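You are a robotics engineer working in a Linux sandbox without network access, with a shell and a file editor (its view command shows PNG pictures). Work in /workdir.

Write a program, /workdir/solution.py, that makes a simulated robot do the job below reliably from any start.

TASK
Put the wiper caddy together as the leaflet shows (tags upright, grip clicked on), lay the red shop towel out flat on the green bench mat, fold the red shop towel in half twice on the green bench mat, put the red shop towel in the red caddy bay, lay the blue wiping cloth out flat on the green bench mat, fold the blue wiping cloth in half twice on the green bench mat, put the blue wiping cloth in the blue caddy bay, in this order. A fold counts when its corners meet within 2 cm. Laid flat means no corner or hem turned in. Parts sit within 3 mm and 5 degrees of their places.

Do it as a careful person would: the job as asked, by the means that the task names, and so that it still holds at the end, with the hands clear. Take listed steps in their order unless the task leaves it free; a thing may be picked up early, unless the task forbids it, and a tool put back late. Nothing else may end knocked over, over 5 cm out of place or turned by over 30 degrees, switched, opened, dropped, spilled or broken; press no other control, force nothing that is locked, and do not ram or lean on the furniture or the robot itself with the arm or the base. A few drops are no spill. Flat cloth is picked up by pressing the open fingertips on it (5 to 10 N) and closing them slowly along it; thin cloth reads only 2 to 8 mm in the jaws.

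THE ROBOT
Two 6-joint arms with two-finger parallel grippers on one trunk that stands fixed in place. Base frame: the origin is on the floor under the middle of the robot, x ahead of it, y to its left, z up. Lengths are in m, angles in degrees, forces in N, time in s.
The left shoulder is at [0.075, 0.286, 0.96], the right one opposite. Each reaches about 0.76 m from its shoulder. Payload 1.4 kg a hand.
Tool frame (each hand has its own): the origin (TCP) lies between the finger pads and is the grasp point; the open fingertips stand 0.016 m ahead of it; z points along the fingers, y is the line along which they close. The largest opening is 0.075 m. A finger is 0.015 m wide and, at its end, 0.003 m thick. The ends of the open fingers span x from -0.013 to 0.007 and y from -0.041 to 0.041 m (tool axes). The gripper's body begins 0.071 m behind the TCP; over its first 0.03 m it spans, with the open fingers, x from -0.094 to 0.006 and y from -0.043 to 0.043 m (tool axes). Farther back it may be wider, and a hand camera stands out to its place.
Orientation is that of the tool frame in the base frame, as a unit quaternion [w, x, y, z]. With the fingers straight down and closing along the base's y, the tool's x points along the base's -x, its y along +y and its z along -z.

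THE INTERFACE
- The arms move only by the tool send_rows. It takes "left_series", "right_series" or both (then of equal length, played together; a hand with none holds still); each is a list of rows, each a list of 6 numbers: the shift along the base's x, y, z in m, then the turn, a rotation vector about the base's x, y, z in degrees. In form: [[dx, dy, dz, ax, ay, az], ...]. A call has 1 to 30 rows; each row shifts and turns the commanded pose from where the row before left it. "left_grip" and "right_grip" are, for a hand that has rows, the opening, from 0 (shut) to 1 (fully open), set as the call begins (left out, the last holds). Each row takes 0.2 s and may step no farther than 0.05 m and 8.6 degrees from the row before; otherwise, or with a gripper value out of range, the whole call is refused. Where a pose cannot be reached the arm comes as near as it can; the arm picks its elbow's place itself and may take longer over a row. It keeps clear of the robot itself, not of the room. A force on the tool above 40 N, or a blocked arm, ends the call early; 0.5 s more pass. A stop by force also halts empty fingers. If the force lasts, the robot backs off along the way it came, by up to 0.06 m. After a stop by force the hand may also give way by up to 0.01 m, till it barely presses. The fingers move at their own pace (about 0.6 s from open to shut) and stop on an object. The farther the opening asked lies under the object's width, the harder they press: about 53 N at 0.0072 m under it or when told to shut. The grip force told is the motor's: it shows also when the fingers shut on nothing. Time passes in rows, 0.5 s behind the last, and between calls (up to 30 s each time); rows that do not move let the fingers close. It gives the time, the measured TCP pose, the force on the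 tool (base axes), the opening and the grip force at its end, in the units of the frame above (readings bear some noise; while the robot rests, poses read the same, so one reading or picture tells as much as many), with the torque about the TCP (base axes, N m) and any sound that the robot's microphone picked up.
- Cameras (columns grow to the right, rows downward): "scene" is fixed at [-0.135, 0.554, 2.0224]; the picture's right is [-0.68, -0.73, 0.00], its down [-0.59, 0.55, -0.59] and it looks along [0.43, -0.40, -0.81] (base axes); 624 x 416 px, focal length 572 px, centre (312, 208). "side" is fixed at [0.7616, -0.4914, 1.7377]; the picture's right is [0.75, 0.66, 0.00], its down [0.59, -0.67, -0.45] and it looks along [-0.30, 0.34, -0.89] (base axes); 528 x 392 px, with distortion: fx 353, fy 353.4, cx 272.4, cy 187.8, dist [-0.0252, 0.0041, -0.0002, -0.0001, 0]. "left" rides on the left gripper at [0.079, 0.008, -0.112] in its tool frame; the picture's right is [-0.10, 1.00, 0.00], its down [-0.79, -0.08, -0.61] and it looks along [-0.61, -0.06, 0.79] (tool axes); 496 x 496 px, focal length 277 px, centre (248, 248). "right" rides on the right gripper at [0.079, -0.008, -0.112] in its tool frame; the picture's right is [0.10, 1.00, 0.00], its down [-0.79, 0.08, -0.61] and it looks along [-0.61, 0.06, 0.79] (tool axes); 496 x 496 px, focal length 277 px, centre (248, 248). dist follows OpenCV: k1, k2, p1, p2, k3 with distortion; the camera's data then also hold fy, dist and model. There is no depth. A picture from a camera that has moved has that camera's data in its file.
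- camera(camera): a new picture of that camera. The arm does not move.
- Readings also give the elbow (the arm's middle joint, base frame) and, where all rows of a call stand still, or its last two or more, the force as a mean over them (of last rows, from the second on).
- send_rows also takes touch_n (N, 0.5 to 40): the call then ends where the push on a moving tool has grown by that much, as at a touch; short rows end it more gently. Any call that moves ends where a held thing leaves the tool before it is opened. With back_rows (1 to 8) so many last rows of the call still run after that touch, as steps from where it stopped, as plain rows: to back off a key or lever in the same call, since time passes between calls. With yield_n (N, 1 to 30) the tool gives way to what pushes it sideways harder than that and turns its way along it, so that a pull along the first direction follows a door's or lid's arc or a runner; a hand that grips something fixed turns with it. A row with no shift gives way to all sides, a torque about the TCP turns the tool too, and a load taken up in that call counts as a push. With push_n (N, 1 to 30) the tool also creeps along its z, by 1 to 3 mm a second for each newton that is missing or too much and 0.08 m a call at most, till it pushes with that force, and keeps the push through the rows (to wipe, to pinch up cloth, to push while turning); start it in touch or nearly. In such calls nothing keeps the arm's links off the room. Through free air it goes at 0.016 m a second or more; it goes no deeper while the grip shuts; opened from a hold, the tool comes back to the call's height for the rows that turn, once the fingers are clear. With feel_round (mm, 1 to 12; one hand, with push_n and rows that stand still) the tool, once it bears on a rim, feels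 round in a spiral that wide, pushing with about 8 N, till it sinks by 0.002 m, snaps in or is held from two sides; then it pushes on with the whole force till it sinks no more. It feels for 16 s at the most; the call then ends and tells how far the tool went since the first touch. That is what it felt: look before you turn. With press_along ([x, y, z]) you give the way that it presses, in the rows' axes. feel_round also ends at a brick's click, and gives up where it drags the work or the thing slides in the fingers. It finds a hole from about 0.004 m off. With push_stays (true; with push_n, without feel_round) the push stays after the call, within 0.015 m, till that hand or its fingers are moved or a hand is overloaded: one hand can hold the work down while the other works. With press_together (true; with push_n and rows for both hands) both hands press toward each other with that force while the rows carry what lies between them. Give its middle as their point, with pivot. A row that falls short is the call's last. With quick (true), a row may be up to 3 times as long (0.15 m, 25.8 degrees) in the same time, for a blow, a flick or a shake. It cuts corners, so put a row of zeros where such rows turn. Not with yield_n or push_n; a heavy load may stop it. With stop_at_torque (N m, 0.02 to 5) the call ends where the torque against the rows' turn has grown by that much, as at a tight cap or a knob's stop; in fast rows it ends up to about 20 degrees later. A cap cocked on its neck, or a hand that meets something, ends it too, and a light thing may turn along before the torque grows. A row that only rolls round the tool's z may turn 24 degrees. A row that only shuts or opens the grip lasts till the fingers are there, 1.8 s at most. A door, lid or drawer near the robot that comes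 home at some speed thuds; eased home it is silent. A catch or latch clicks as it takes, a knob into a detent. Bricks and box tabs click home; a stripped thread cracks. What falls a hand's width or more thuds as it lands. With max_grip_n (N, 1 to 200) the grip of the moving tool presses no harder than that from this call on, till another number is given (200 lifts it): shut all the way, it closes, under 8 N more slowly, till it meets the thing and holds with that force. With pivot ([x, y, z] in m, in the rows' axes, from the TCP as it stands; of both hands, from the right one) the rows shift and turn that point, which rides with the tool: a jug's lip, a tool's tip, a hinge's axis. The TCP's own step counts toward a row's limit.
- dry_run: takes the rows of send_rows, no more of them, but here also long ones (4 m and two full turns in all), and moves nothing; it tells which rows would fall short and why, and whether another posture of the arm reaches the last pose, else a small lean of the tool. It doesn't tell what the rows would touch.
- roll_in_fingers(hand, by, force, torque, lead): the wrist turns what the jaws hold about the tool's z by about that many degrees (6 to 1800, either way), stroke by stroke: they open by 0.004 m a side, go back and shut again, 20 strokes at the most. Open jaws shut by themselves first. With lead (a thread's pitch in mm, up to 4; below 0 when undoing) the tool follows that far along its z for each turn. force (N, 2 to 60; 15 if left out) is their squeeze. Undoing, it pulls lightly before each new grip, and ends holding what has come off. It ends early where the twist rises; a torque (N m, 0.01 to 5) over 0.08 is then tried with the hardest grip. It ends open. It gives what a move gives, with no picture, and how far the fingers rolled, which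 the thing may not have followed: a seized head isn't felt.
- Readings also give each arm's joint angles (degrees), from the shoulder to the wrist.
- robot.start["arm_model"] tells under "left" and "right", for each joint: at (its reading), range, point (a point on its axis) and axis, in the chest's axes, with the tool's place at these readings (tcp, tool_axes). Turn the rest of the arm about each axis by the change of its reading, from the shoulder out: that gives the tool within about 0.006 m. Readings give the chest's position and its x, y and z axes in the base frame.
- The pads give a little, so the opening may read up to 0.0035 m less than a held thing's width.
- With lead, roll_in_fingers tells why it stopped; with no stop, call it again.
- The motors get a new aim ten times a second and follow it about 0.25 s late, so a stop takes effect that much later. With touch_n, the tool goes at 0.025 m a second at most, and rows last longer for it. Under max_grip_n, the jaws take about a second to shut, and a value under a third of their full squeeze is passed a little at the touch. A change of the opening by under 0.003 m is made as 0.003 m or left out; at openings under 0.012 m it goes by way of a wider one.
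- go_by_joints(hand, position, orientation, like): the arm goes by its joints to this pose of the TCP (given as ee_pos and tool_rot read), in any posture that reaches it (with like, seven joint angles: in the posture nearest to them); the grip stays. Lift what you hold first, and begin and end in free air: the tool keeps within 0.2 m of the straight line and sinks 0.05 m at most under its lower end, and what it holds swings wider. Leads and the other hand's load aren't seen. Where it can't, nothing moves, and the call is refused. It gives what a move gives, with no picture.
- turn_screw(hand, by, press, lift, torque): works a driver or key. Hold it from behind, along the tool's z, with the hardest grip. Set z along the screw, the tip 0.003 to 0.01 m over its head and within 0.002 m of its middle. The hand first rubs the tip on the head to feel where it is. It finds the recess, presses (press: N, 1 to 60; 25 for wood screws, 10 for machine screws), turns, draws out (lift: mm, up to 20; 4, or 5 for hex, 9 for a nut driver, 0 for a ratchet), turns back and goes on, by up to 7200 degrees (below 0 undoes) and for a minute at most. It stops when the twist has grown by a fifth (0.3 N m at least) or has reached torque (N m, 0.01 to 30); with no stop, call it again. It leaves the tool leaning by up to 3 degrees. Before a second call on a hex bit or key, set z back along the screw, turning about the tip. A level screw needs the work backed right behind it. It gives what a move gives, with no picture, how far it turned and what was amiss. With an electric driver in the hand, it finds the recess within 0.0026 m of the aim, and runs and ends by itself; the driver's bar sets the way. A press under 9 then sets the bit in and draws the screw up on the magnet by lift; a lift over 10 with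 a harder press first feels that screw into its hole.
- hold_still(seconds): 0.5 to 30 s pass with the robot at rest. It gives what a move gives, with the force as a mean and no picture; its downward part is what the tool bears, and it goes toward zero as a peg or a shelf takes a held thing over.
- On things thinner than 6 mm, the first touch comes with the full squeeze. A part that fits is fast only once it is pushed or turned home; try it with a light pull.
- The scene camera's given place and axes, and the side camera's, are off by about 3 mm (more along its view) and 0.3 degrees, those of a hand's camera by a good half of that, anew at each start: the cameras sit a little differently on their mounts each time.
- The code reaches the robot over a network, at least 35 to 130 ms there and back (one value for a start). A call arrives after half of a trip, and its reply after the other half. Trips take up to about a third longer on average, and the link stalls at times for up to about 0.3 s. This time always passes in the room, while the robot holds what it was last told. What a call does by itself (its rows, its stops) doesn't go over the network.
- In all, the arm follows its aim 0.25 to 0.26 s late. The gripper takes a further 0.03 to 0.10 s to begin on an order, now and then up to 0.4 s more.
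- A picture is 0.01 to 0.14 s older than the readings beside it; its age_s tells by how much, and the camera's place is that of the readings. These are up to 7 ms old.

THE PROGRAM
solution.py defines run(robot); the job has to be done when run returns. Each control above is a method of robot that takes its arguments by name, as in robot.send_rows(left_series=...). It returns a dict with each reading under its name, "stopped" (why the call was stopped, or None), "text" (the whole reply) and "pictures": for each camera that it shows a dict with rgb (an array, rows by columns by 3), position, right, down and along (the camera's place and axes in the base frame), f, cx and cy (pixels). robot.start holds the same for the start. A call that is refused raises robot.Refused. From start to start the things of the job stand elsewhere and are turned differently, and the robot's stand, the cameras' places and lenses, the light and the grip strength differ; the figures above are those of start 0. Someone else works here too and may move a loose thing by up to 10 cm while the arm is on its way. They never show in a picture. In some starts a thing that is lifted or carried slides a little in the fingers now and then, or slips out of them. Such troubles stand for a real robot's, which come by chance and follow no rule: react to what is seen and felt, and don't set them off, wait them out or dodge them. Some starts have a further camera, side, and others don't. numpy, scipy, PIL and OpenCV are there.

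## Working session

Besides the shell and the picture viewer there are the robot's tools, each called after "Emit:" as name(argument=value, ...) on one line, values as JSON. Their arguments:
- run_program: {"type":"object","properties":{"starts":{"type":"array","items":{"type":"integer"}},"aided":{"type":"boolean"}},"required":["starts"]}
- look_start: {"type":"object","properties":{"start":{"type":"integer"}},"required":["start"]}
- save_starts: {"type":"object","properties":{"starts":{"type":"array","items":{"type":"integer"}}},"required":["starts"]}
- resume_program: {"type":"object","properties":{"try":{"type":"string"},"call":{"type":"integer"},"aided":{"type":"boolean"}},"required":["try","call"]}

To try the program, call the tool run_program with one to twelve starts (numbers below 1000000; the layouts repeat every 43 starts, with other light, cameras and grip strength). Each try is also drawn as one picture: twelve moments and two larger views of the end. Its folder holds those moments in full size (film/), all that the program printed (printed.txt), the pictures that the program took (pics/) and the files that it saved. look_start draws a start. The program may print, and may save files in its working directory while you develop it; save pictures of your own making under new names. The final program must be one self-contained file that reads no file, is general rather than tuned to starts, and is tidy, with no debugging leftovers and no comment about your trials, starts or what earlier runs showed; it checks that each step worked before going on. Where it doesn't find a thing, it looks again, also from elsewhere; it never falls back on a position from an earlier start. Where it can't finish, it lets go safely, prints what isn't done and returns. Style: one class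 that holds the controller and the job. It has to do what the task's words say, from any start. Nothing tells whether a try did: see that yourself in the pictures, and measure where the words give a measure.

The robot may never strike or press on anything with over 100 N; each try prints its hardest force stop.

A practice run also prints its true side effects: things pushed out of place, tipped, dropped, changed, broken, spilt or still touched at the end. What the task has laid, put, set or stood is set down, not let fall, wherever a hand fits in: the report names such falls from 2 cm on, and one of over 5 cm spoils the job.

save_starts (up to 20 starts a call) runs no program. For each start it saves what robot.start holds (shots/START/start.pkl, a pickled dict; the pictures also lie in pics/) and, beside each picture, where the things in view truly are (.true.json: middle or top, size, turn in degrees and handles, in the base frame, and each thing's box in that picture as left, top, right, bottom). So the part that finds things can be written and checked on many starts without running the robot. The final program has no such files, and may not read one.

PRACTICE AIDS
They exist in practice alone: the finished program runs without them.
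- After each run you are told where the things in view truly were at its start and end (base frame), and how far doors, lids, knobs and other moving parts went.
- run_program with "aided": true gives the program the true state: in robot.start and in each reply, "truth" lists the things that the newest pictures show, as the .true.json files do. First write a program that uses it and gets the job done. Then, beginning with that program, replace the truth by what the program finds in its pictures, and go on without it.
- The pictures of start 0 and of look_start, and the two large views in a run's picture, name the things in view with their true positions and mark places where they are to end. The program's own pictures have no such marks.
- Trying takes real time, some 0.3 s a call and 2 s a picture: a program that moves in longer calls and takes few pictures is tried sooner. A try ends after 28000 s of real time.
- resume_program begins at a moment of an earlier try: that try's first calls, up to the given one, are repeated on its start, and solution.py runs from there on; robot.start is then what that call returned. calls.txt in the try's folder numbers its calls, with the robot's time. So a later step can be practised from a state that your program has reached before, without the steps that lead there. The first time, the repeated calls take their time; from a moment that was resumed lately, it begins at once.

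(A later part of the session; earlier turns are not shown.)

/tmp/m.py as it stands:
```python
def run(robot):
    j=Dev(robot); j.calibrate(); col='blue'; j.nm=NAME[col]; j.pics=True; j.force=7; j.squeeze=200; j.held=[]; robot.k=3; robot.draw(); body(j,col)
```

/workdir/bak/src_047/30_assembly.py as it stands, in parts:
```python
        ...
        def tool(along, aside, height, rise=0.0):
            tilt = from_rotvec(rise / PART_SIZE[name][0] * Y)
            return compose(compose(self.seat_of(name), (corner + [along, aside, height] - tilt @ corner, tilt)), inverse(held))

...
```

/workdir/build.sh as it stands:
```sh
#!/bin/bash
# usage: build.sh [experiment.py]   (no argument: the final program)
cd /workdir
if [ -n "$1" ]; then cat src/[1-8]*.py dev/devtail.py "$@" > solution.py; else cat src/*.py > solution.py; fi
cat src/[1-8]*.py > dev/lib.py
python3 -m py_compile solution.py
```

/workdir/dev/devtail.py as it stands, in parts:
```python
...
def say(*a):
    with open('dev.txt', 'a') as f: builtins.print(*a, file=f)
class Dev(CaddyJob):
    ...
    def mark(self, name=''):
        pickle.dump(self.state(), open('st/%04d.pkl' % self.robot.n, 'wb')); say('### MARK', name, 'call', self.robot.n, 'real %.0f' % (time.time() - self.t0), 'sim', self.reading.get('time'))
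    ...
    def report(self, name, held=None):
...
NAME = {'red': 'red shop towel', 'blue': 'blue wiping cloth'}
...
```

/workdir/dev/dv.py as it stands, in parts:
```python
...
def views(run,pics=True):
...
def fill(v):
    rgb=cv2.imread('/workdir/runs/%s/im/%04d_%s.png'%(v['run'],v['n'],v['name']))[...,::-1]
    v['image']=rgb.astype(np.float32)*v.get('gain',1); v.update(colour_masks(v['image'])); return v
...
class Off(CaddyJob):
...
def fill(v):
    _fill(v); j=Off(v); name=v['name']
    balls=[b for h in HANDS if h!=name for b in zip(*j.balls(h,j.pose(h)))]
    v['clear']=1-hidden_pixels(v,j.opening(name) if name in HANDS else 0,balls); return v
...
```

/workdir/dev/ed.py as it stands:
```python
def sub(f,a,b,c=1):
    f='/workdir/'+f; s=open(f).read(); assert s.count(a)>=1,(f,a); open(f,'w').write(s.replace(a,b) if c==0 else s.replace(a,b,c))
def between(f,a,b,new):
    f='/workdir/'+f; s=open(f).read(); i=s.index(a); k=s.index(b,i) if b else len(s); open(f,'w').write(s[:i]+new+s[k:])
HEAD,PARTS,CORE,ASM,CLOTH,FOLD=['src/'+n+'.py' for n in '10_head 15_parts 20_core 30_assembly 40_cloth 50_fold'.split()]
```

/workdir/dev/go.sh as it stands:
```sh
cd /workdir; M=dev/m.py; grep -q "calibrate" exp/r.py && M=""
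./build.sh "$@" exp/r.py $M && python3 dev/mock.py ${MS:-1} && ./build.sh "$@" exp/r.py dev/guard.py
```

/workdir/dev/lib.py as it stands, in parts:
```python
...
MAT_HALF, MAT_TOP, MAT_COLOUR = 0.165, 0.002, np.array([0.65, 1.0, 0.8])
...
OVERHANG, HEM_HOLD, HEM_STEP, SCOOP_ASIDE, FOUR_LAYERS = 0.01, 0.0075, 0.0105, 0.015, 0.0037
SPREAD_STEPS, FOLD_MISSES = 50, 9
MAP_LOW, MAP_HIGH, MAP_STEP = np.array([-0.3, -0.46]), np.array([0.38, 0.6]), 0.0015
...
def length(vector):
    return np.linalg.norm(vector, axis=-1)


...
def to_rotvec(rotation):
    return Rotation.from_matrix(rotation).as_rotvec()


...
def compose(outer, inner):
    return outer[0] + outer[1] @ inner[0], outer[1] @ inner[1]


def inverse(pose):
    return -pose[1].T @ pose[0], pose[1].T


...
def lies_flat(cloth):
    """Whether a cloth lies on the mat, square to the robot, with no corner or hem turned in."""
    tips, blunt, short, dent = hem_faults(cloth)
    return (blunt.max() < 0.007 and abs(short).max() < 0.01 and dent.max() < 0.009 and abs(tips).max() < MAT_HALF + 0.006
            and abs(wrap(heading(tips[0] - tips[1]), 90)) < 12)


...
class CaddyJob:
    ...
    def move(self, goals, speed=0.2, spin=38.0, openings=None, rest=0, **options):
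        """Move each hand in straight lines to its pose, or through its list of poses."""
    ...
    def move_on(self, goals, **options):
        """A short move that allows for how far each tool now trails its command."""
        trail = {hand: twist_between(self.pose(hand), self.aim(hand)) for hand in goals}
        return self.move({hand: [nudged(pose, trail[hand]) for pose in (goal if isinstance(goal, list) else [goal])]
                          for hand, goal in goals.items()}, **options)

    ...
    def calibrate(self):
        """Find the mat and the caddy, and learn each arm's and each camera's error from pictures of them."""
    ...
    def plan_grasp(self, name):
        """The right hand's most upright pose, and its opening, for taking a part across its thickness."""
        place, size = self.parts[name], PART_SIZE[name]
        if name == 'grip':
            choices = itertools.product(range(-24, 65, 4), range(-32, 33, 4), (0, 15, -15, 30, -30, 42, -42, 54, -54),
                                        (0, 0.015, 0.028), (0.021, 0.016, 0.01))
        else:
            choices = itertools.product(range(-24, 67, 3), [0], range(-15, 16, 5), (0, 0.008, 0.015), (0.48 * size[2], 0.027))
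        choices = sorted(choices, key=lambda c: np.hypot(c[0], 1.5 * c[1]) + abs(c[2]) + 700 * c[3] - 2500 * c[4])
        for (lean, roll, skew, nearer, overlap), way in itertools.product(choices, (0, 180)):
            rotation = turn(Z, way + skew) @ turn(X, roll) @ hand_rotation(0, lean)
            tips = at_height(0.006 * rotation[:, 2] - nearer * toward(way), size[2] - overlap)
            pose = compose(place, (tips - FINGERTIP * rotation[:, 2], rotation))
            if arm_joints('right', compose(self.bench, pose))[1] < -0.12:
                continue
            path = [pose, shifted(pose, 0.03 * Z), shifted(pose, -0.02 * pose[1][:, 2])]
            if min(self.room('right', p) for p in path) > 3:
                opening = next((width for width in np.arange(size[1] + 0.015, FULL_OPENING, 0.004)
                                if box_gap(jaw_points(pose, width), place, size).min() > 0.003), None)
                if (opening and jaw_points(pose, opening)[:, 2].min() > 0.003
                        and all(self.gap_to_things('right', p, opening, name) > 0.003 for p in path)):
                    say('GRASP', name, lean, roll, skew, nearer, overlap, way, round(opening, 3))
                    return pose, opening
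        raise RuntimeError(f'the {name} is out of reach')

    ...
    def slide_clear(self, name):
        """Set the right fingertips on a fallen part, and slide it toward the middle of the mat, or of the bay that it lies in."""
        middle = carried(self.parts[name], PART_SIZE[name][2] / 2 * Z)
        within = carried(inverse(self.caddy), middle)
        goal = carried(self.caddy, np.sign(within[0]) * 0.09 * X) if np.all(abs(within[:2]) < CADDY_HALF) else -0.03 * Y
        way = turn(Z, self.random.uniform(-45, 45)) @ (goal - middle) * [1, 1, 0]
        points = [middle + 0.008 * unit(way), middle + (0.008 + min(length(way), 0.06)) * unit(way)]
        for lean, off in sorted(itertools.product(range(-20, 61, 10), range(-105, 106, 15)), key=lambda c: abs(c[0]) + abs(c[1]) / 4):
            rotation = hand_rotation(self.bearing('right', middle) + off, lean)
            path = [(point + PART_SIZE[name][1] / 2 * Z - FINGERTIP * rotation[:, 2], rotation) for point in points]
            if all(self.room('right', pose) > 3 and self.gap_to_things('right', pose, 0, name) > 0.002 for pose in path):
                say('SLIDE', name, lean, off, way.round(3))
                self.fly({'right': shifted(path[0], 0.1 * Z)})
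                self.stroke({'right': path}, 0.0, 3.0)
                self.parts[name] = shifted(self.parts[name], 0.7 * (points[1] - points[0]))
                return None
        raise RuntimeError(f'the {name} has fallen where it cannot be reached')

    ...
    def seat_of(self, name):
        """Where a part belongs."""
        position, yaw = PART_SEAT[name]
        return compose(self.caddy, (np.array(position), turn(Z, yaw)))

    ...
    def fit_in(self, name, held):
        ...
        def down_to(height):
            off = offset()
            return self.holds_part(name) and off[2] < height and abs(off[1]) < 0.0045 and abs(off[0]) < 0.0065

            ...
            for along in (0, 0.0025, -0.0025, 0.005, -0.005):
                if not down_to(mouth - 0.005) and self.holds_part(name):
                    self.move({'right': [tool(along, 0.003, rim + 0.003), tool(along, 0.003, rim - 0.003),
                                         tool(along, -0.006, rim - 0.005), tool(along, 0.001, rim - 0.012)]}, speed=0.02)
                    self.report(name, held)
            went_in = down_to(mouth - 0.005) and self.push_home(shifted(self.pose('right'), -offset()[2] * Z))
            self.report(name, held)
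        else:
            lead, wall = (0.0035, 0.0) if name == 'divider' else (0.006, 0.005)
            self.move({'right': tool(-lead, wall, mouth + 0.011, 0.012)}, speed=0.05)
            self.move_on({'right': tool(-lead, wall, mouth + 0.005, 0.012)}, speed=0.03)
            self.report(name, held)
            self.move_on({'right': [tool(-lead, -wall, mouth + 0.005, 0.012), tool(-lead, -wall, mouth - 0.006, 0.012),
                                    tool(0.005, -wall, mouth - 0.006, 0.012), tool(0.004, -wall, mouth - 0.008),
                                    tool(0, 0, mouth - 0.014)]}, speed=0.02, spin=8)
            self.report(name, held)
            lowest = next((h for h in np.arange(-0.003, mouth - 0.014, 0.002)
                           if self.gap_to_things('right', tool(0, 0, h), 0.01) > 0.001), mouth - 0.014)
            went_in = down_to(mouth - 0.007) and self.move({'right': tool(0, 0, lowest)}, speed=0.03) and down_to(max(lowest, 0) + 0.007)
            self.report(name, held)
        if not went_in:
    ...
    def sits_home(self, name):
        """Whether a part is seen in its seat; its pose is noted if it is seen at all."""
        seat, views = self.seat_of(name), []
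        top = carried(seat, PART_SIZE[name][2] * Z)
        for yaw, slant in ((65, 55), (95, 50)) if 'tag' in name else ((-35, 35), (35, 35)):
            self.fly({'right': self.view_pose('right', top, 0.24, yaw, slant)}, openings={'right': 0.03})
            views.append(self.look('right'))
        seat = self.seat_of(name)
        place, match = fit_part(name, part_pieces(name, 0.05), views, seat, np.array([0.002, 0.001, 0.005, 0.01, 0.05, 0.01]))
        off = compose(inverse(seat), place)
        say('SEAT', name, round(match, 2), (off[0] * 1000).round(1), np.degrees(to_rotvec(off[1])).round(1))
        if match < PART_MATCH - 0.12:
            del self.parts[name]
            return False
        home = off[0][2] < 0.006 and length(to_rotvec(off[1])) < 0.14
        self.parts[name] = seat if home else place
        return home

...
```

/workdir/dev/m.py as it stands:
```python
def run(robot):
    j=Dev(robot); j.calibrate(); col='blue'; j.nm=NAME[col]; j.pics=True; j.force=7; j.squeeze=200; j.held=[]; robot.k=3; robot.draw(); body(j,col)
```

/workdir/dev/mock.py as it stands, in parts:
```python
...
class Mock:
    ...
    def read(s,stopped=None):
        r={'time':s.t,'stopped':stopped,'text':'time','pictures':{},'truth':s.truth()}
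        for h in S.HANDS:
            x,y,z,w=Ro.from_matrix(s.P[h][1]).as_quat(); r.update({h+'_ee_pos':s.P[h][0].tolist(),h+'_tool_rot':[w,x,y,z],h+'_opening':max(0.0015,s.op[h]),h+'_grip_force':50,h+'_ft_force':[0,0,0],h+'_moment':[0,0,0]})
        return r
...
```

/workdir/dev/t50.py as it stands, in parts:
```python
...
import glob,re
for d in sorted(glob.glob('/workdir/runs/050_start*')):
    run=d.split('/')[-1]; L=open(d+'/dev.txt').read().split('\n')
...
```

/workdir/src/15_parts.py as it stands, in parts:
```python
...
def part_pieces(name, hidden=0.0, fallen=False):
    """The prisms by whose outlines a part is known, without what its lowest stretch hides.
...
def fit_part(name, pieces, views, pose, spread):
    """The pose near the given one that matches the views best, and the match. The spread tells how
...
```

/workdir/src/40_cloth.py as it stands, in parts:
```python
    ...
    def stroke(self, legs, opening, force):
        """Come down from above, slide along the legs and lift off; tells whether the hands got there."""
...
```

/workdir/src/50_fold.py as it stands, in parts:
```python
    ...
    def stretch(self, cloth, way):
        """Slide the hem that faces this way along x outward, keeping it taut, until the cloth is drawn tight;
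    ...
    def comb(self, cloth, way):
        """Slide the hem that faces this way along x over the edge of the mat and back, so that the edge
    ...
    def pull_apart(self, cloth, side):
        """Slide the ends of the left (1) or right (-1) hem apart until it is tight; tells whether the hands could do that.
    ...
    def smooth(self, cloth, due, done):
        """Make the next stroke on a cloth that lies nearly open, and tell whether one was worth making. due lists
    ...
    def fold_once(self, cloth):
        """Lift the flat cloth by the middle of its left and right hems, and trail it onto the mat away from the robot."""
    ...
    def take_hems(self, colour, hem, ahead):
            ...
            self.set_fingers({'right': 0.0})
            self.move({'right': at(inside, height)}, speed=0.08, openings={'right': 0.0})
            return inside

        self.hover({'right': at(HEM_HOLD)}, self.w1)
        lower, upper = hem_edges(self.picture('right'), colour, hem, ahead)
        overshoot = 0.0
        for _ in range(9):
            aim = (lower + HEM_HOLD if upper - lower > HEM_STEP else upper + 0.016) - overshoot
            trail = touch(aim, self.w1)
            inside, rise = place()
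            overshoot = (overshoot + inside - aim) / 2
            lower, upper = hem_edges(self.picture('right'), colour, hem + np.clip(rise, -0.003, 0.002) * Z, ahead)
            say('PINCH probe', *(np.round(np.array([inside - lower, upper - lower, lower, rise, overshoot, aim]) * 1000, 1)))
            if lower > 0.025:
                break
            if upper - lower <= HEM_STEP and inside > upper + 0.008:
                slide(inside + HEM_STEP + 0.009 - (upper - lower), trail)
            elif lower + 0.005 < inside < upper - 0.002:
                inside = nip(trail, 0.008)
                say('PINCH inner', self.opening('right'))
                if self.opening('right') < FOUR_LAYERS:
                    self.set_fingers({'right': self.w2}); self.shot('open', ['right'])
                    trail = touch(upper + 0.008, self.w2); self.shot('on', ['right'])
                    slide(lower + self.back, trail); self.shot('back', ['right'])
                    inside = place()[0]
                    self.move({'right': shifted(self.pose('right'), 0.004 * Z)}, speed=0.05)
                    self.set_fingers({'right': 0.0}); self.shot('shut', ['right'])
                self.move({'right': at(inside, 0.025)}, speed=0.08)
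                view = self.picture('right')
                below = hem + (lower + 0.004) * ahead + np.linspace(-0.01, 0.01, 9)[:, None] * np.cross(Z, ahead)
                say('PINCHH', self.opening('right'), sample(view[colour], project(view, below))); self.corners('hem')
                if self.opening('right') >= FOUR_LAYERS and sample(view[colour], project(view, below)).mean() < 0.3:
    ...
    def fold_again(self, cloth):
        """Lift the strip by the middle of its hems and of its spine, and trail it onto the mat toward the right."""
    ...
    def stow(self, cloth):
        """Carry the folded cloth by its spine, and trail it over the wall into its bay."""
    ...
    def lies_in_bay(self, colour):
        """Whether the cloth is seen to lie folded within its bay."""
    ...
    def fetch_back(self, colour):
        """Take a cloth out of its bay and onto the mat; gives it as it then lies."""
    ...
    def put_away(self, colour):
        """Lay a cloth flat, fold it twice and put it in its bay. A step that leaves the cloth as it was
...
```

```bash
cd /workdir; cat > /tmp/e.py <<'E'
from ed import *
for a,b in (("self.w1","0.042"),("self.w2","0.026"),("self.back","0.012"),("upper + 0.016)","upper + 0.02)")): sub(FOLD,a,b,0)
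sub(HEAD, "SPREAD_STEPS, FOLD_MISSES = 50, 9", "SPREAD_STEPS, STROKES, FOLD_MISSES = 80, 10, 12")
sub(HEAD, "blunt.max() < 0.007 and abs(short).max() < 0.01 and dent.max() < 0.009 and abs(tips).max() < MAT_HALF + 0.006\n            and", "blunt.max() < 0.007 and all(abs(short) < [0.01, 0.013] * 2) and dent.max() < 0.009\n            and abs(tips).max() < MAT_HALF + 0.006 and")
sub(ASM, "self.stroke({'right': path}, 0.0, 3.0)", "self.stroke([{'right': path}], 0.0, 3.0)")
E
cd dev; PYTHONPATH=.:$PYTHONPATH python3 /tmp/e.py; cd ..; echo "Dev.wide = 0.036" >> dev/devtail.py; for d in runs/050_start*; do grep -E "^(SEAT|REPORT).* tag" $d/dev.txt | grep -B2 "^SEAT" | grep -v "^--" | sed "s/^/${d##*start} /" | sed 's/yaw.*belief/ b/' | cut -c1-150; done
```

```text
196 REPORT 131 red tag true [-0. -1. 15.]  b [-0.3  1.7 15.4] [ 0.9  0.2 -0.1]
196 REPORT 133 red tag true [-0. -1.  8.]  b [0.6 1.8 7.6] [ 0.1  0.1 -0.1]
196 SEAT red tag 0.61 [ 0.7 -0.3 -3.4] [-0.2  0.   0.2]
196 REPORT 165 blue tag true [ 1. -1. 14.]  b [-1.7  1.7 14.3] [0.7 1.  0. ]
196 REPORT 167 blue tag true [ 0. -1. 13.]  b [-2.2  0.8 13. ] [0.3 1.  0.1]
196 SEAT blue tag 0.55 [-0.8 -0.7 -4.9] [-0.8  0.   0.3]
197 REPORT 129 red tag true [-1.  0. 18.]  b [ 2.1  0.2 17. ] [ 0.2  0.2 -0. ]
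197 REPORT 131 red tag true [-1.  0.  9.]  b [2.7 0.4 7.9] [ 0.  -0.5  0. ]
197 SEAT red tag 0.52 [ 0.9 -0.3 -2.5] [-0.1 -0.5  0.3]
197 REPORT 157 blue tag true [ 1. -1. 15.]  b [-0.9  1.  16. ] [-0.   0.6  0.4]
197 REPORT 159 blue tag true [ 0. -1. 12.]  b [-1.1  0.1 12.3] [-0.2  0.1  0.2]
197 SEAT blue tag 0.47 [-0.2 -0.3 -4.6] [-0.1  0.4  0.4]
198 REPORT 129 red tag true [-0. -1. 17.]  b [ 0.5 -0.1 16.1] [0.3 0.3 0.2]
198 REPORT 131 red tag true [-0. -1. 17.]  b [ 0.  -0.4 15.5] [0.3 0.4 0.2]
198 SEAT red tag 0.57 [ 0.7 -0.2 -3.3] [-0.  -0.4  0.1]
198 REPORT 157 blue tag true [-1. -1. 15.]  b [ 0.8 -0.7 13.3] [ 0.2  0.4 -0.3]
198 REPORT 159 blue tag true [-1. -1. 16.]  b [ 1.4 -0.5 15.2] [ 0.4 -0.5 -0. ]
198 SEAT blue tag 0.5 [-1.5 -0.  -5.2] [-0.8  0.2  0.4]
199 REPORT 132 red tag true [-0.  0. 14.]  b [-2.3 -1.1 15.2] [0.4 0.7 0.1]
199 REPORT 134 red tag true [-0.  0. 13.]  b [-1.8 -1.2 13.9] [-0.   0.3  0.2]
199 SEAT red tag 0.56 [ 1.2 -0.1 -2.7] [-0.2 -0.4  0.3]
199 REPORT 160 blue tag true [ 5.  6. 12.]  b [ 4.2  3.7 18. ] [ 1.3 -0.4  0.5]
199 REPORT 162 blue tag true [ 5.  6. 12.]  b [ 3.9  4.3 17.8] [ 1.1 -0.7  0.6]
199 SEAT blue tag 0.5 [ 2.7  1.2 -5.2] [-0.9  0.5  0. ]
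200 REPORT 129 red tag true [-0. -1. 17.]  b [-0.2  1.1 17.7] [0.7 0.5 0.3]
200 REPORT 131 red tag true [-0. -1. 10.]  b [-0.7  1.  11.7] [ 0.4 -0.   0.3]
200 SEAT red tag 0.59 [ 1.2 -0.3 -2.7] [-0.1 -0.4  0.2]
200 REPORT 157 blue tag true [ 1. -1. 15.]  b [-1.   2.1 16. ] [0.7 0.7 0.1]
200 REPORT 159 blue tag true [ 1. -1. 15.]  b [-0.8  1.6 16.1] [0.3 0.  0. ]
200 SEAT blue tag 0.53 [-1.5 -0.7 -4.6] [-0.8  0.5  0.3]
201 REPORT 146 red tag true [-0. -1. 16.]  b [-0.6 -0.3 16.6] [0.7 0.8 0.1]
201 REPORT 148 red tag true [-0. -1. 13.]  b [-0.2  0.5 13.2] [0.3 0.2 0.1]
201 SEAT red tag 0.61 [ 1.4 -0.2 -2.9] [-0.1 -0.3  0.2]
201 REPORT 174 blue tag true [ 0. -1. 12.]  b [-0.7 -0.4 15.2] [0.3 0.4 0.1]
201 REPORT 176 blue tag true [ 0. -1. 12.]  b [-0.7 -0.1 15.1] [0.2 0.3 0.2]
201 SEAT blue tag 0.54 [-1.  -0.5 -5.1] [-0.8  0.4  0.5]
202 REPORT 133 red tag true [ 1. -1. 18.]  b [-0.3  0.7 16.2] [1.  0.6 0. ]
202 REPORT 135 red tag true [ 1. -1. 18.]  b [ 0.1 -0.5 16.3] [0.5 0.3 0. ]
202 SEAT red tag 0.61 [ 1.1 -0.5 -3.1] [ 0.  -0.   0.2]
202 REPORT 167 blue tag true [ 1. -1. 15.]  b [-2.5  0.1 14.8] [0.6 0.5 0.4]
202 REPORT 169 blue tag true [ 1. -1. 16.]  b [-2.   0.2 15.9] [0.4 0.5 0.2]
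202 SEAT blue tag 0.56 [-1.  -0.7 -4.5] [-0.6  0.5  0.5]
203 REPORT 169 red tag true [-0.  0. 17.]  b [-0.4 -0.6 17.6] [ 0.5  0.9 -0.1]
203 REPORT 171 red tag true [ 1.  0. 13.]  b [ 0.9 -0.6 14.1] [-0.   0.2  0.2]
203 SEAT red tag 0.59 [ 1.2  0.1 -3.4] [-0.2 -0.2  0.2]
203 REPORT 203 blue tag true [ 0. -1. 16.]  b [ 0.2 -0.  15.3] [ 0.7  0.4 -0.2]
203 REPORT 205 blue tag true [ 0. -1. 14.]  b [ 0.9 -0.  13.3] [0.4 0.4 0.2]
203 SEAT blue tag 0.54 [-0.6 -0.4 -5.3] [-0.9  0.4  0.4]
215 REPORT 141 red tag true [-0. -1. 19.]  b [ 0.5  0.9 17. ] [ 1.1  0.5 -0.1]
215 REPORT 143 red tag true [-1. -1. 12.]  b [ 1.   0.4 10.8] [ 0.5 -0.4 -0. ]
215 SEAT red tag 0.58 [ 1.4 -0.1 -3. ] [-0.1 -0.4  0.3]
215 REPORT 169 blue tag true [ 0. -1. 17.]  b [ 1.3  0.5 18. ] [0.7 0.1 0.2]
215 REPORT 171 blue tag true [ 0. -1. 17.]  b [ 1.9 -0.  18. ] [ 0.3 -0.6  0.1]
215 SEAT blue tag 0.53 [-1.4 -0.4 -4.8] [-0.8  0.4  0.5]
219 REPORT 151 red tag true [-1.  0. 11.]  b [-0.4  1.9 16.5] [0.4 0.2 0. ]
219 REPORT 153 red tag true [-0. -1.  9.]  b [ 0.4  0.8 15. ] [ 0.4 -0.1 -0.1]
219 SEAT red tag 0.6 [ 1.9 -0.2 -3.1] [-0.1 -0.4  0.2]
219 REPORT 179 blue tag true [ 1. -1. 15.]  b [-1.   1.9 16. ] [0.4 0.8 0.2]
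219 REPORT 181 blue tag true [ 1. -1. 15.]  b [-0.6  0.8 15.9] [0.4 0.2 0.2]
219 SEAT blue tag 0.52 [-1.1 -0.6 -5.6] [-0.8  0.4  0.3]
223 REPORT 232 red tag true [-0. -1. 21.]  b [ 0.3  2.5 17. ] [ 1.   0.4 -0.1]
223 REPORT 234 red tag true [-0. -1. 14.]  b [1.  1.7 9.9] [ 0.5 -0.2 -0.1]
223 SEAT red tag 0.56 [ 1.5  0.1 -3.8] [-0.2 -0.4  0.3]
223 REPORT 260 blue tag true [ 0. -1. 12.]  b [-0.1  2.7 12.6] [0.7 0.1 0.5]
223 REPORT 262 blue tag true [ 0. -1. 12.]  b [ 0.1  1.4 12.3] [ 0.4  0.1 -0.1]
223 SEAT blue tag 0.51 [-0.6 -0.4 -5.4] [-0.6  0.1  0.3]
226 REPORT 149 red tag true [-0. -1. 12.]  b [-0.2 -1.2 16.9] [0.3 0.5 0. ]
226 REPORT 151 red tag true [-0.  0.  9.]  b [-0.  -0.7 14. ] [ 0.2  0.1 -0. ]
226 SEAT red tag 0.55 [ 1.6  0.2 -4.1] [0.1 0.1 0.5]
226 REPORT 177 blue tag true [ 1. -1. 10.]  b [ 1.6  0.  18.6] [ 0.  -0.3  0.1]
226 REPORT 179 blue tag true [ 1. -1. 10.]  b [ 1.8 -1.4 18.2] [-0.  -0.3 -0. ]
226 SEAT blue tag 0.49 [ 0.1 -0.4 -6.3] [0.  0.9 0.5]
```

```bash
cd /workdir; ./build.sh; grep -n "def fit_part" -A16 src/15_parts.py; cd dev; cat > t51.py <<'E'
from dv import *
import glob,lib
lib.say=lambda *a:None
for d in sorted(glob.glob('/workdir/runs/050_start*')):
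    run=d.split('/')[-1]; L=open(d+'/dev.txt').read().split('\n'); V=views(run,False); looks=[]
    for l in L:
        if ' look ' in l: looks.append(int(l.split()[0]))
        if l.startswith('SEAT'):
            name=l[5:l.index(' 0.')]; vs=[fill(V[n]) for n in looks[-2:]]; j=Off(vs[-1]); seat=j.seat_of(name); o=[]
            if 'tag' not in name and run[-3:] not in ('196','199','203','223'): continue
            for st in (seat,compose(seat,(np.array([0,0.007,-0.004]),np.eye(3)))):
                place,m=fit_part(name,part_pieces(name,0.05),vs,st,np.array([0.003,0.003,0.005,0.01,0.05,0.01])); off=compose(inverse(seat),place)
                o.append((round(float(m),2),(off[0]*1000).round(1).tolist(),np.degrees(to_rotvec(off[1])).round(1).tolist()))
            print(run[-3:],name,*o)
E
python3 t51.py
```

```text
80:def fit_part(name, pieces, views, pose, spread):
81-    """The pose near the given one that matches the views best, and the match. The spread tells how
82-    far it may be off, as shifts along and turns about the part's own axes."""
83-    random = np.random.default_rng(0)
84-    middle, covariance = np.zeros(6), np.diag(np.square(spread))
85-    for reach in np.r_[np.linspace(3, 1.5, 6), [1.5] * 4]:
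86-        twists = random.multivariate_normal(middle, covariance, 200, check_valid='ignore')
87-        poses = carried(pose, twists[:, :3]), pose[1] @ Rotation.from_rotvec(twists[:, 3:]).as_matrix()
88-        match = outline_match(name, pieces, views, poses, reach)
89-        best = np.argsort(0.002 * ((twists / np.maximum(spread, 1e-5)) ** 2).sum(1) - match)[:20]
90-        middle, covariance = twists[best].mean(0), np.cov(twists[best].T) + 0.15 * covariance
91-    return compose(pose, (middle[:3], from_rotvec(middle[3:]))), match[best].mean()
92-
93-
94-def fit_standing_part(name, views, pose):
95-    pieces = part_pieces(name, STAND_DEPTH)
96-    return fit_part(name, pieces, views, pose, [0.003, 0.003, 0, 0, 0, 0.006 / PART_SIZE[name][0]])
196 divider (0.77, [1.0, -1.6, -0.7], [-0.5, -0.0, -0.0]) (0.77, [1.0, -1.3, -0.5], [-0.3, -0.1, -0.0])
196 grip (0.76, [0.7, -1.0, -0.7], [0.4, 0.0, -0.1]) (0.76, [0.7, -1.0, -0.6], [0.4, 0.1, -0.1])
196 red tag (0.61, [0.8, -0.4, -3.3], [-0.2, -0.1, 0.2]) (0.61, [1.2, 0.4, -3.8], [0.0, -0.3, 0.2])
196 blue tag (0.56, [-1.0, -1.3, -4.5], [-0.9, 0.1, 0.4]) (0.55, [-1.2, -0.3, -5.4], [-0.7, 0.4, 0.3])
197 red tag (0.52, [1.1, -0.4, -2.4], [-0.2, -0.7, 0.2]) (0.52, [1.0, -0.1, -2.5], [0.1, -0.6, 0.3])
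197 blue tag (0.47, [-0.3, -0.4, -4.6], [-0.1, 0.4, 0.4]) (0.47, [-0.3, -0.1, -4.7], [0.1, 0.3, 0.4])
198 red tag (0.57, [0.7, -0.3, -3.2], [-0.1, -0.4, 0.1]) (0.57, [1.1, 0.4, -3.6], [0.2, -0.6, 0.1])
198 blue tag (0.5, [-1.7, -0.1, -5.2], [-0.8, 0.4, 0.5]) (0.5, [-1.6, 0.9, -6.0], [-0.6, 0.5, 0.4])
199 divider (0.8, [0.1, -1.3, 0.0], [-0.3, 0.6, -0.2]) (0.8, [-0.0, -0.8, 0.6], [-0.1, 0.5, -0.2])
199 grip (0.74, [1.2, -1.4, -0.7], [0.2, -0.1, -0.1]) (0.74, [1.2, -1.3, -0.7], [0.3, -0.0, -0.1])
199 red tag (0.56, [1.8, -0.5, -2.4], [-0.2, -0.7, 0.2]) (0.56, [1.6, 0.7, -3.2], [0.0, -0.6, 0.3])
199 blue tag (0.54, [3.6, 5.2, -8.7], [-0.9, 0.5, 0.6]) (0.54, [3.7, 5.8, -9.1], [-0.7, 0.5, 0.6])
200 red tag (0.59, [1.2, -0.4, -2.7], [-0.2, -0.4, 0.3]) (0.59, [1.4, 0.2, -3.0], [0.1, -0.5, 0.2])
200 blue tag (0.53, [-1.6, -1.1, -4.4], [-0.9, 0.7, 0.4]) (0.52, [-1.5, -0.3, -4.8], [-0.6, 0.6, 0.4])
201 red tag (0.61, [1.4, -0.3, -2.9], [-0.2, -0.3, 0.2]) (0.61, [1.6, 0.4, -3.2], [0.1, -0.5, 0.2])
201 blue tag (0.54, [-1.2, -0.8, -4.9], [-0.9, 0.5, 0.5]) (0.54, [-1.2, 0.1, -5.5], [-0.6, 0.6, 0.5])
202 red tag (0.61, [1.1, -0.8, -3.0], [-0.1, -0.0, 0.2]) (0.61, [1.2, -0.2, -3.3], [0.1, -0.1, 0.2])
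202 blue tag (0.57, [-1.2, -1.0, -4.3], [-0.8, 0.5, 0.5]) (0.56, [-1.0, -0.3, -4.8], [-0.6, 0.5, 0.4])
203 divider (0.82, [-0.8, -1.6, -0.1], [-0.3, 0.5, -0.2]) (0.81, [-0.8, -1.2, 0.2], [-0.1, 0.5, -0.3])
203 grip (0.75, [0.2, -2.2, -1.7], [0.1, -0.3, -0.1]) (0.75, [0.2, -2.1, -1.7], [0.2, -0.3, -0.1])
203 red tag (0.59, [1.2, 0.2, -3.5], [-0.2, -0.3, 0.2]) (0.59, [1.5, 1.1, -4.0], [0.1, -0.3, 0.2])
203 blue tag (0.54, [-0.7, -0.6, -5.1], [-0.9, 0.4, 0.5]) (0.54, [-0.7, 0.1, -5.6], [-0.7, 0.5, 0.4])
215 red tag (0.58, [1.6, 0.0, -3.1], [-0.1, -0.6, 0.2]) (0.58, [1.8, 0.6, -3.3], [0.1, -0.7, 0.2])
215 blue tag (0.54, [-1.6, -0.7, -4.6], [-0.9, 0.5, 0.6]) (0.53, [-1.4, -0.1, -5.0], [-0.7, 0.4, 0.5])
219 red tag (0.6, [2.0, -0.3, -3.1], [-0.1, -0.5, 0.2]) (0.6, [2.1, 0.2, -3.3], [0.1, -0.6, 0.2])
219 blue tag (0.52, [-1.3, -1.1, -5.0], [-0.8, 0.5, 0.4]) (0.52, [-1.0, -0.1, -5.9], [-0.7, 0.4, 0.2])
223 divider (0.79, [0.4, -1.4, -1.0], [-0.4, 0.1, -0.1]) (0.79, [0.4, -1.1, -0.8], [-0.3, 0.2, -0.1])
223 grip (0.74, [1.8, -2.5, -2.0], [0.2, -0.8, -0.2]) (0.74, [1.8, -2.5, -1.9], [0.2, -0.7, -0.2])
223 red tag (0.56, [1.8, 0.4, -4.0], [-0.2, -0.6, 0.2]) (0.56, [2.0, 0.9, -4.1], [0.0, -0.8, 0.2])
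223 blue tag (0.51, [-0.8, -0.8, -5.2], [-0.8, 0.2, 0.4]) (0.51, [-0.6, 0.2, -5.9], [-0.5, 0.2, 0.3])
226 red tag (0.55, [1.9, 0.3, -4.1], [0.2, -0.3, 0.4]) (0.55, [1.9, 0.5, -4.2], [0.4, -0.2, 0.4])
226 blue tag (0.5, [0.2, -0.7, -6.2], [-0.2, 0.8, 0.4]) (0.49, [0.1, -0.3, -6.3], [0.2, 0.9, 0.5])
```

```bash
cd /workdir; cat > /tmp/e.py <<'E'
from ed import *
sub(ASM, "np.array([0.002, 0.001, 0.005, 0.01, 0.05, 0.01]))", "np.array([0.003, 0.003, 0.005, 0.01, 0.05, 0.01]))")
sub(ASM, "home = off[0][2] < 0.006 and length(to_rotvec(off[1])) < 0.14", "home = abs(off[0][0]) < 0.006 and -0.0045 < off[0][1] < 0.003 and off[0][2] < 0.006 and length(to_rotvec(off[1])) < 0.14")
sub(ASM, "(0.48 * size[2], 0.027))", "(0.48 * size[2], 0.027, 0.017))")
sub(ASM, "abs(off[1]) < 0.0045 and abs(off[0]) < 0.0065", "-0.0045 < off[1] < 0.0035 and abs(off[0]) < 0.0065")
sub(ASM, '''            lead, wall = (0.0035, 0.0) if name == 'divider' else (0.006, 0.005)
            self.move({'right': tool(-lead, wall, mouth + 0.011, 0.012)}, speed=0.05)
            self.move_on({'right': tool(-lead, wall, mouth + 0.005, 0.012)}, speed=0.03)
            self.report(name, held)
            self.move_on({'right': [tool(-lead, -wall, mouth + 0.005, 0.012),''', '''            lead, wall, above = (0.0035, 0.0, mouth + 0.005) if name == 'divider' else (0.006, 0.005, mouth + 0.0075)
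            self.move({'right': tool(-lead, wall, above + 0.006, 0.012)}, speed=0.05)
            self.move_on({'right': tool(-lead, wall, above, 0.012)}, speed=0.03)
            self.report(name, held)
            self.move_on({'right': [tool(-lead, -wall, above, 0.012),''')
E
cd dev; PYTHONPATH=.:$PYTHONPATH python3 /tmp/e.py; cd ..; grep -hE "^REPORT.* (divider|grip) .*belief" runs/050_start*/dev.txt | sed 's/yaw.*belief/ b/; s/[][]/ /g' | awk '{ if (($3=="grip" && $11<9) || ($3=="divider" && $11<39)) printf "%s:%s ", substr($3,1,1), $10 }'; echo
cat > exp/r.py <<'E'
class Late(Exception): pass
def run(robot):
    j=Dev(robot); j.calibrate(); j.mark('cal'); mock='mock' in os.getcwd()
    s=int(os.getcwd().split('start')[-1]); j.random=np.random.default_rng(s)
    j.taut=0.003; j.slack=0.015; j.wide=(0.036,0.046)[s//2%2]; say('VAR',j.wide)
    survey=j.survey
    def timed(c):
        r=survey(c)
        if j.reading['time']>680 and not j.pics and not (r and lies_flat(r)): raise Late
        return r
    Dev.survey=lambda self,c: timed(c)
    try:
        for col in ('red','blue')[::1-2*(s%2)]:
            j.nm=NAME[col]; say('ACT',col); j.put_away(col)
    except (Late,RuntimeError) as e:
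        say('END',repr(e))
        if mock:
            cloth=survey(col)
            for w in (1,-1): print(j.stretch(cloth,w), j.comb(cloth,w), j.pull_apart(cloth,w))
            due,done=[1,-1],[]
            while j.smooth(cloth,due,done): pass
            j.fold_once(cloth); j.fold_again(cloth); j.stow(cloth); j.lies_in_bay(col); Dev.survey=lambda self,c: survey(c); j.fetch_back(col)
E
cp exp/r.py exp/batch055.py; time bash dev/go.sh; grep ACT /tmp/mock/x_start1/dev.txt | tr '\n' ' '; ls runs | sed 's/.*start//' | sort -n | uniq | tr '\n' ' '
```

```text
d:0.7 d:1. g:0.9 g:1.2 d:-0.8 d:-0.7 g:0.4 g:-1. d:0.4 d:0.2 g:0. g:-0.2 d:0.3 d:-0.1 g:0.3 g:0.5 d:-0.9 d:-1.8 g:-1.5 g:-1.6 d:0.9 d:-0.3 g:-0.7 g:1.3 d:0.6 d:0.1 g:-0.3 g:-0.2 d:0.5 d:0.2 g:-1.1 g:-0. d:-1.1 d:-1.4 g:-1.5 g:-1.3 d:-2. d:-1.9 g:-1.4 g:-1.8 d:-2.6 d:-3.5 d:-2.5 d:-2.6 g:-1.9 g:-2. d:0.7 d:0.6 g:-0.1 g:0.1 
True True True
True True True
ok sim 918 real 79
ACT blue ACT lay -1 ACT S 1 ACT S -1 ACT P 1 ACT C 1 ACT S -1 ACT S 1 ACT C -1 ACT S 1 ACT S -1 ACT lay 1 ACT S -1 ACT S 1 ACT P 1 ACT P -1 ACT C 1 ACT S -1 ACT S 1 ACT C -1 ACT S 1 ACT S -1 ACT lay -1 ACT S 1 ACT S -1 ACT P 1 ACT P -1 ACT C 1 ACT S -1 ACT S 1 ACT C -1 ACT S 1 ACT S -1 ACT lay 1 ACT S -1 ACT S 1 ACT P 1 ACT P -1 ACT C 1 ACT S -1 ACT S 1 ACT C -1 ACT S 1 ACT S -1 ACT S 1 ACT S -1 ACT P 1 ACT P -1 ACT C 1 ACT S -1 ACT S 1 ACT C -1 ACT S 1 ACT S -1 0 1 2 3 4 5 6 7 8 9 10 11 12 13 14 15 16 17 18 19 20 21 22 23 25 27 28 43 44 45 46 47 48 49 50 51 52 53 54 86 87 88 89 94 102 103 104 105 107 111 114 141 142 143 144 145 146 147 148 149 150 151 152 196 197 198 199 200 201 202 203 215 219 223 226 
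real	1m20.351s
user	1m18.019s
sys	0m2.347s
```

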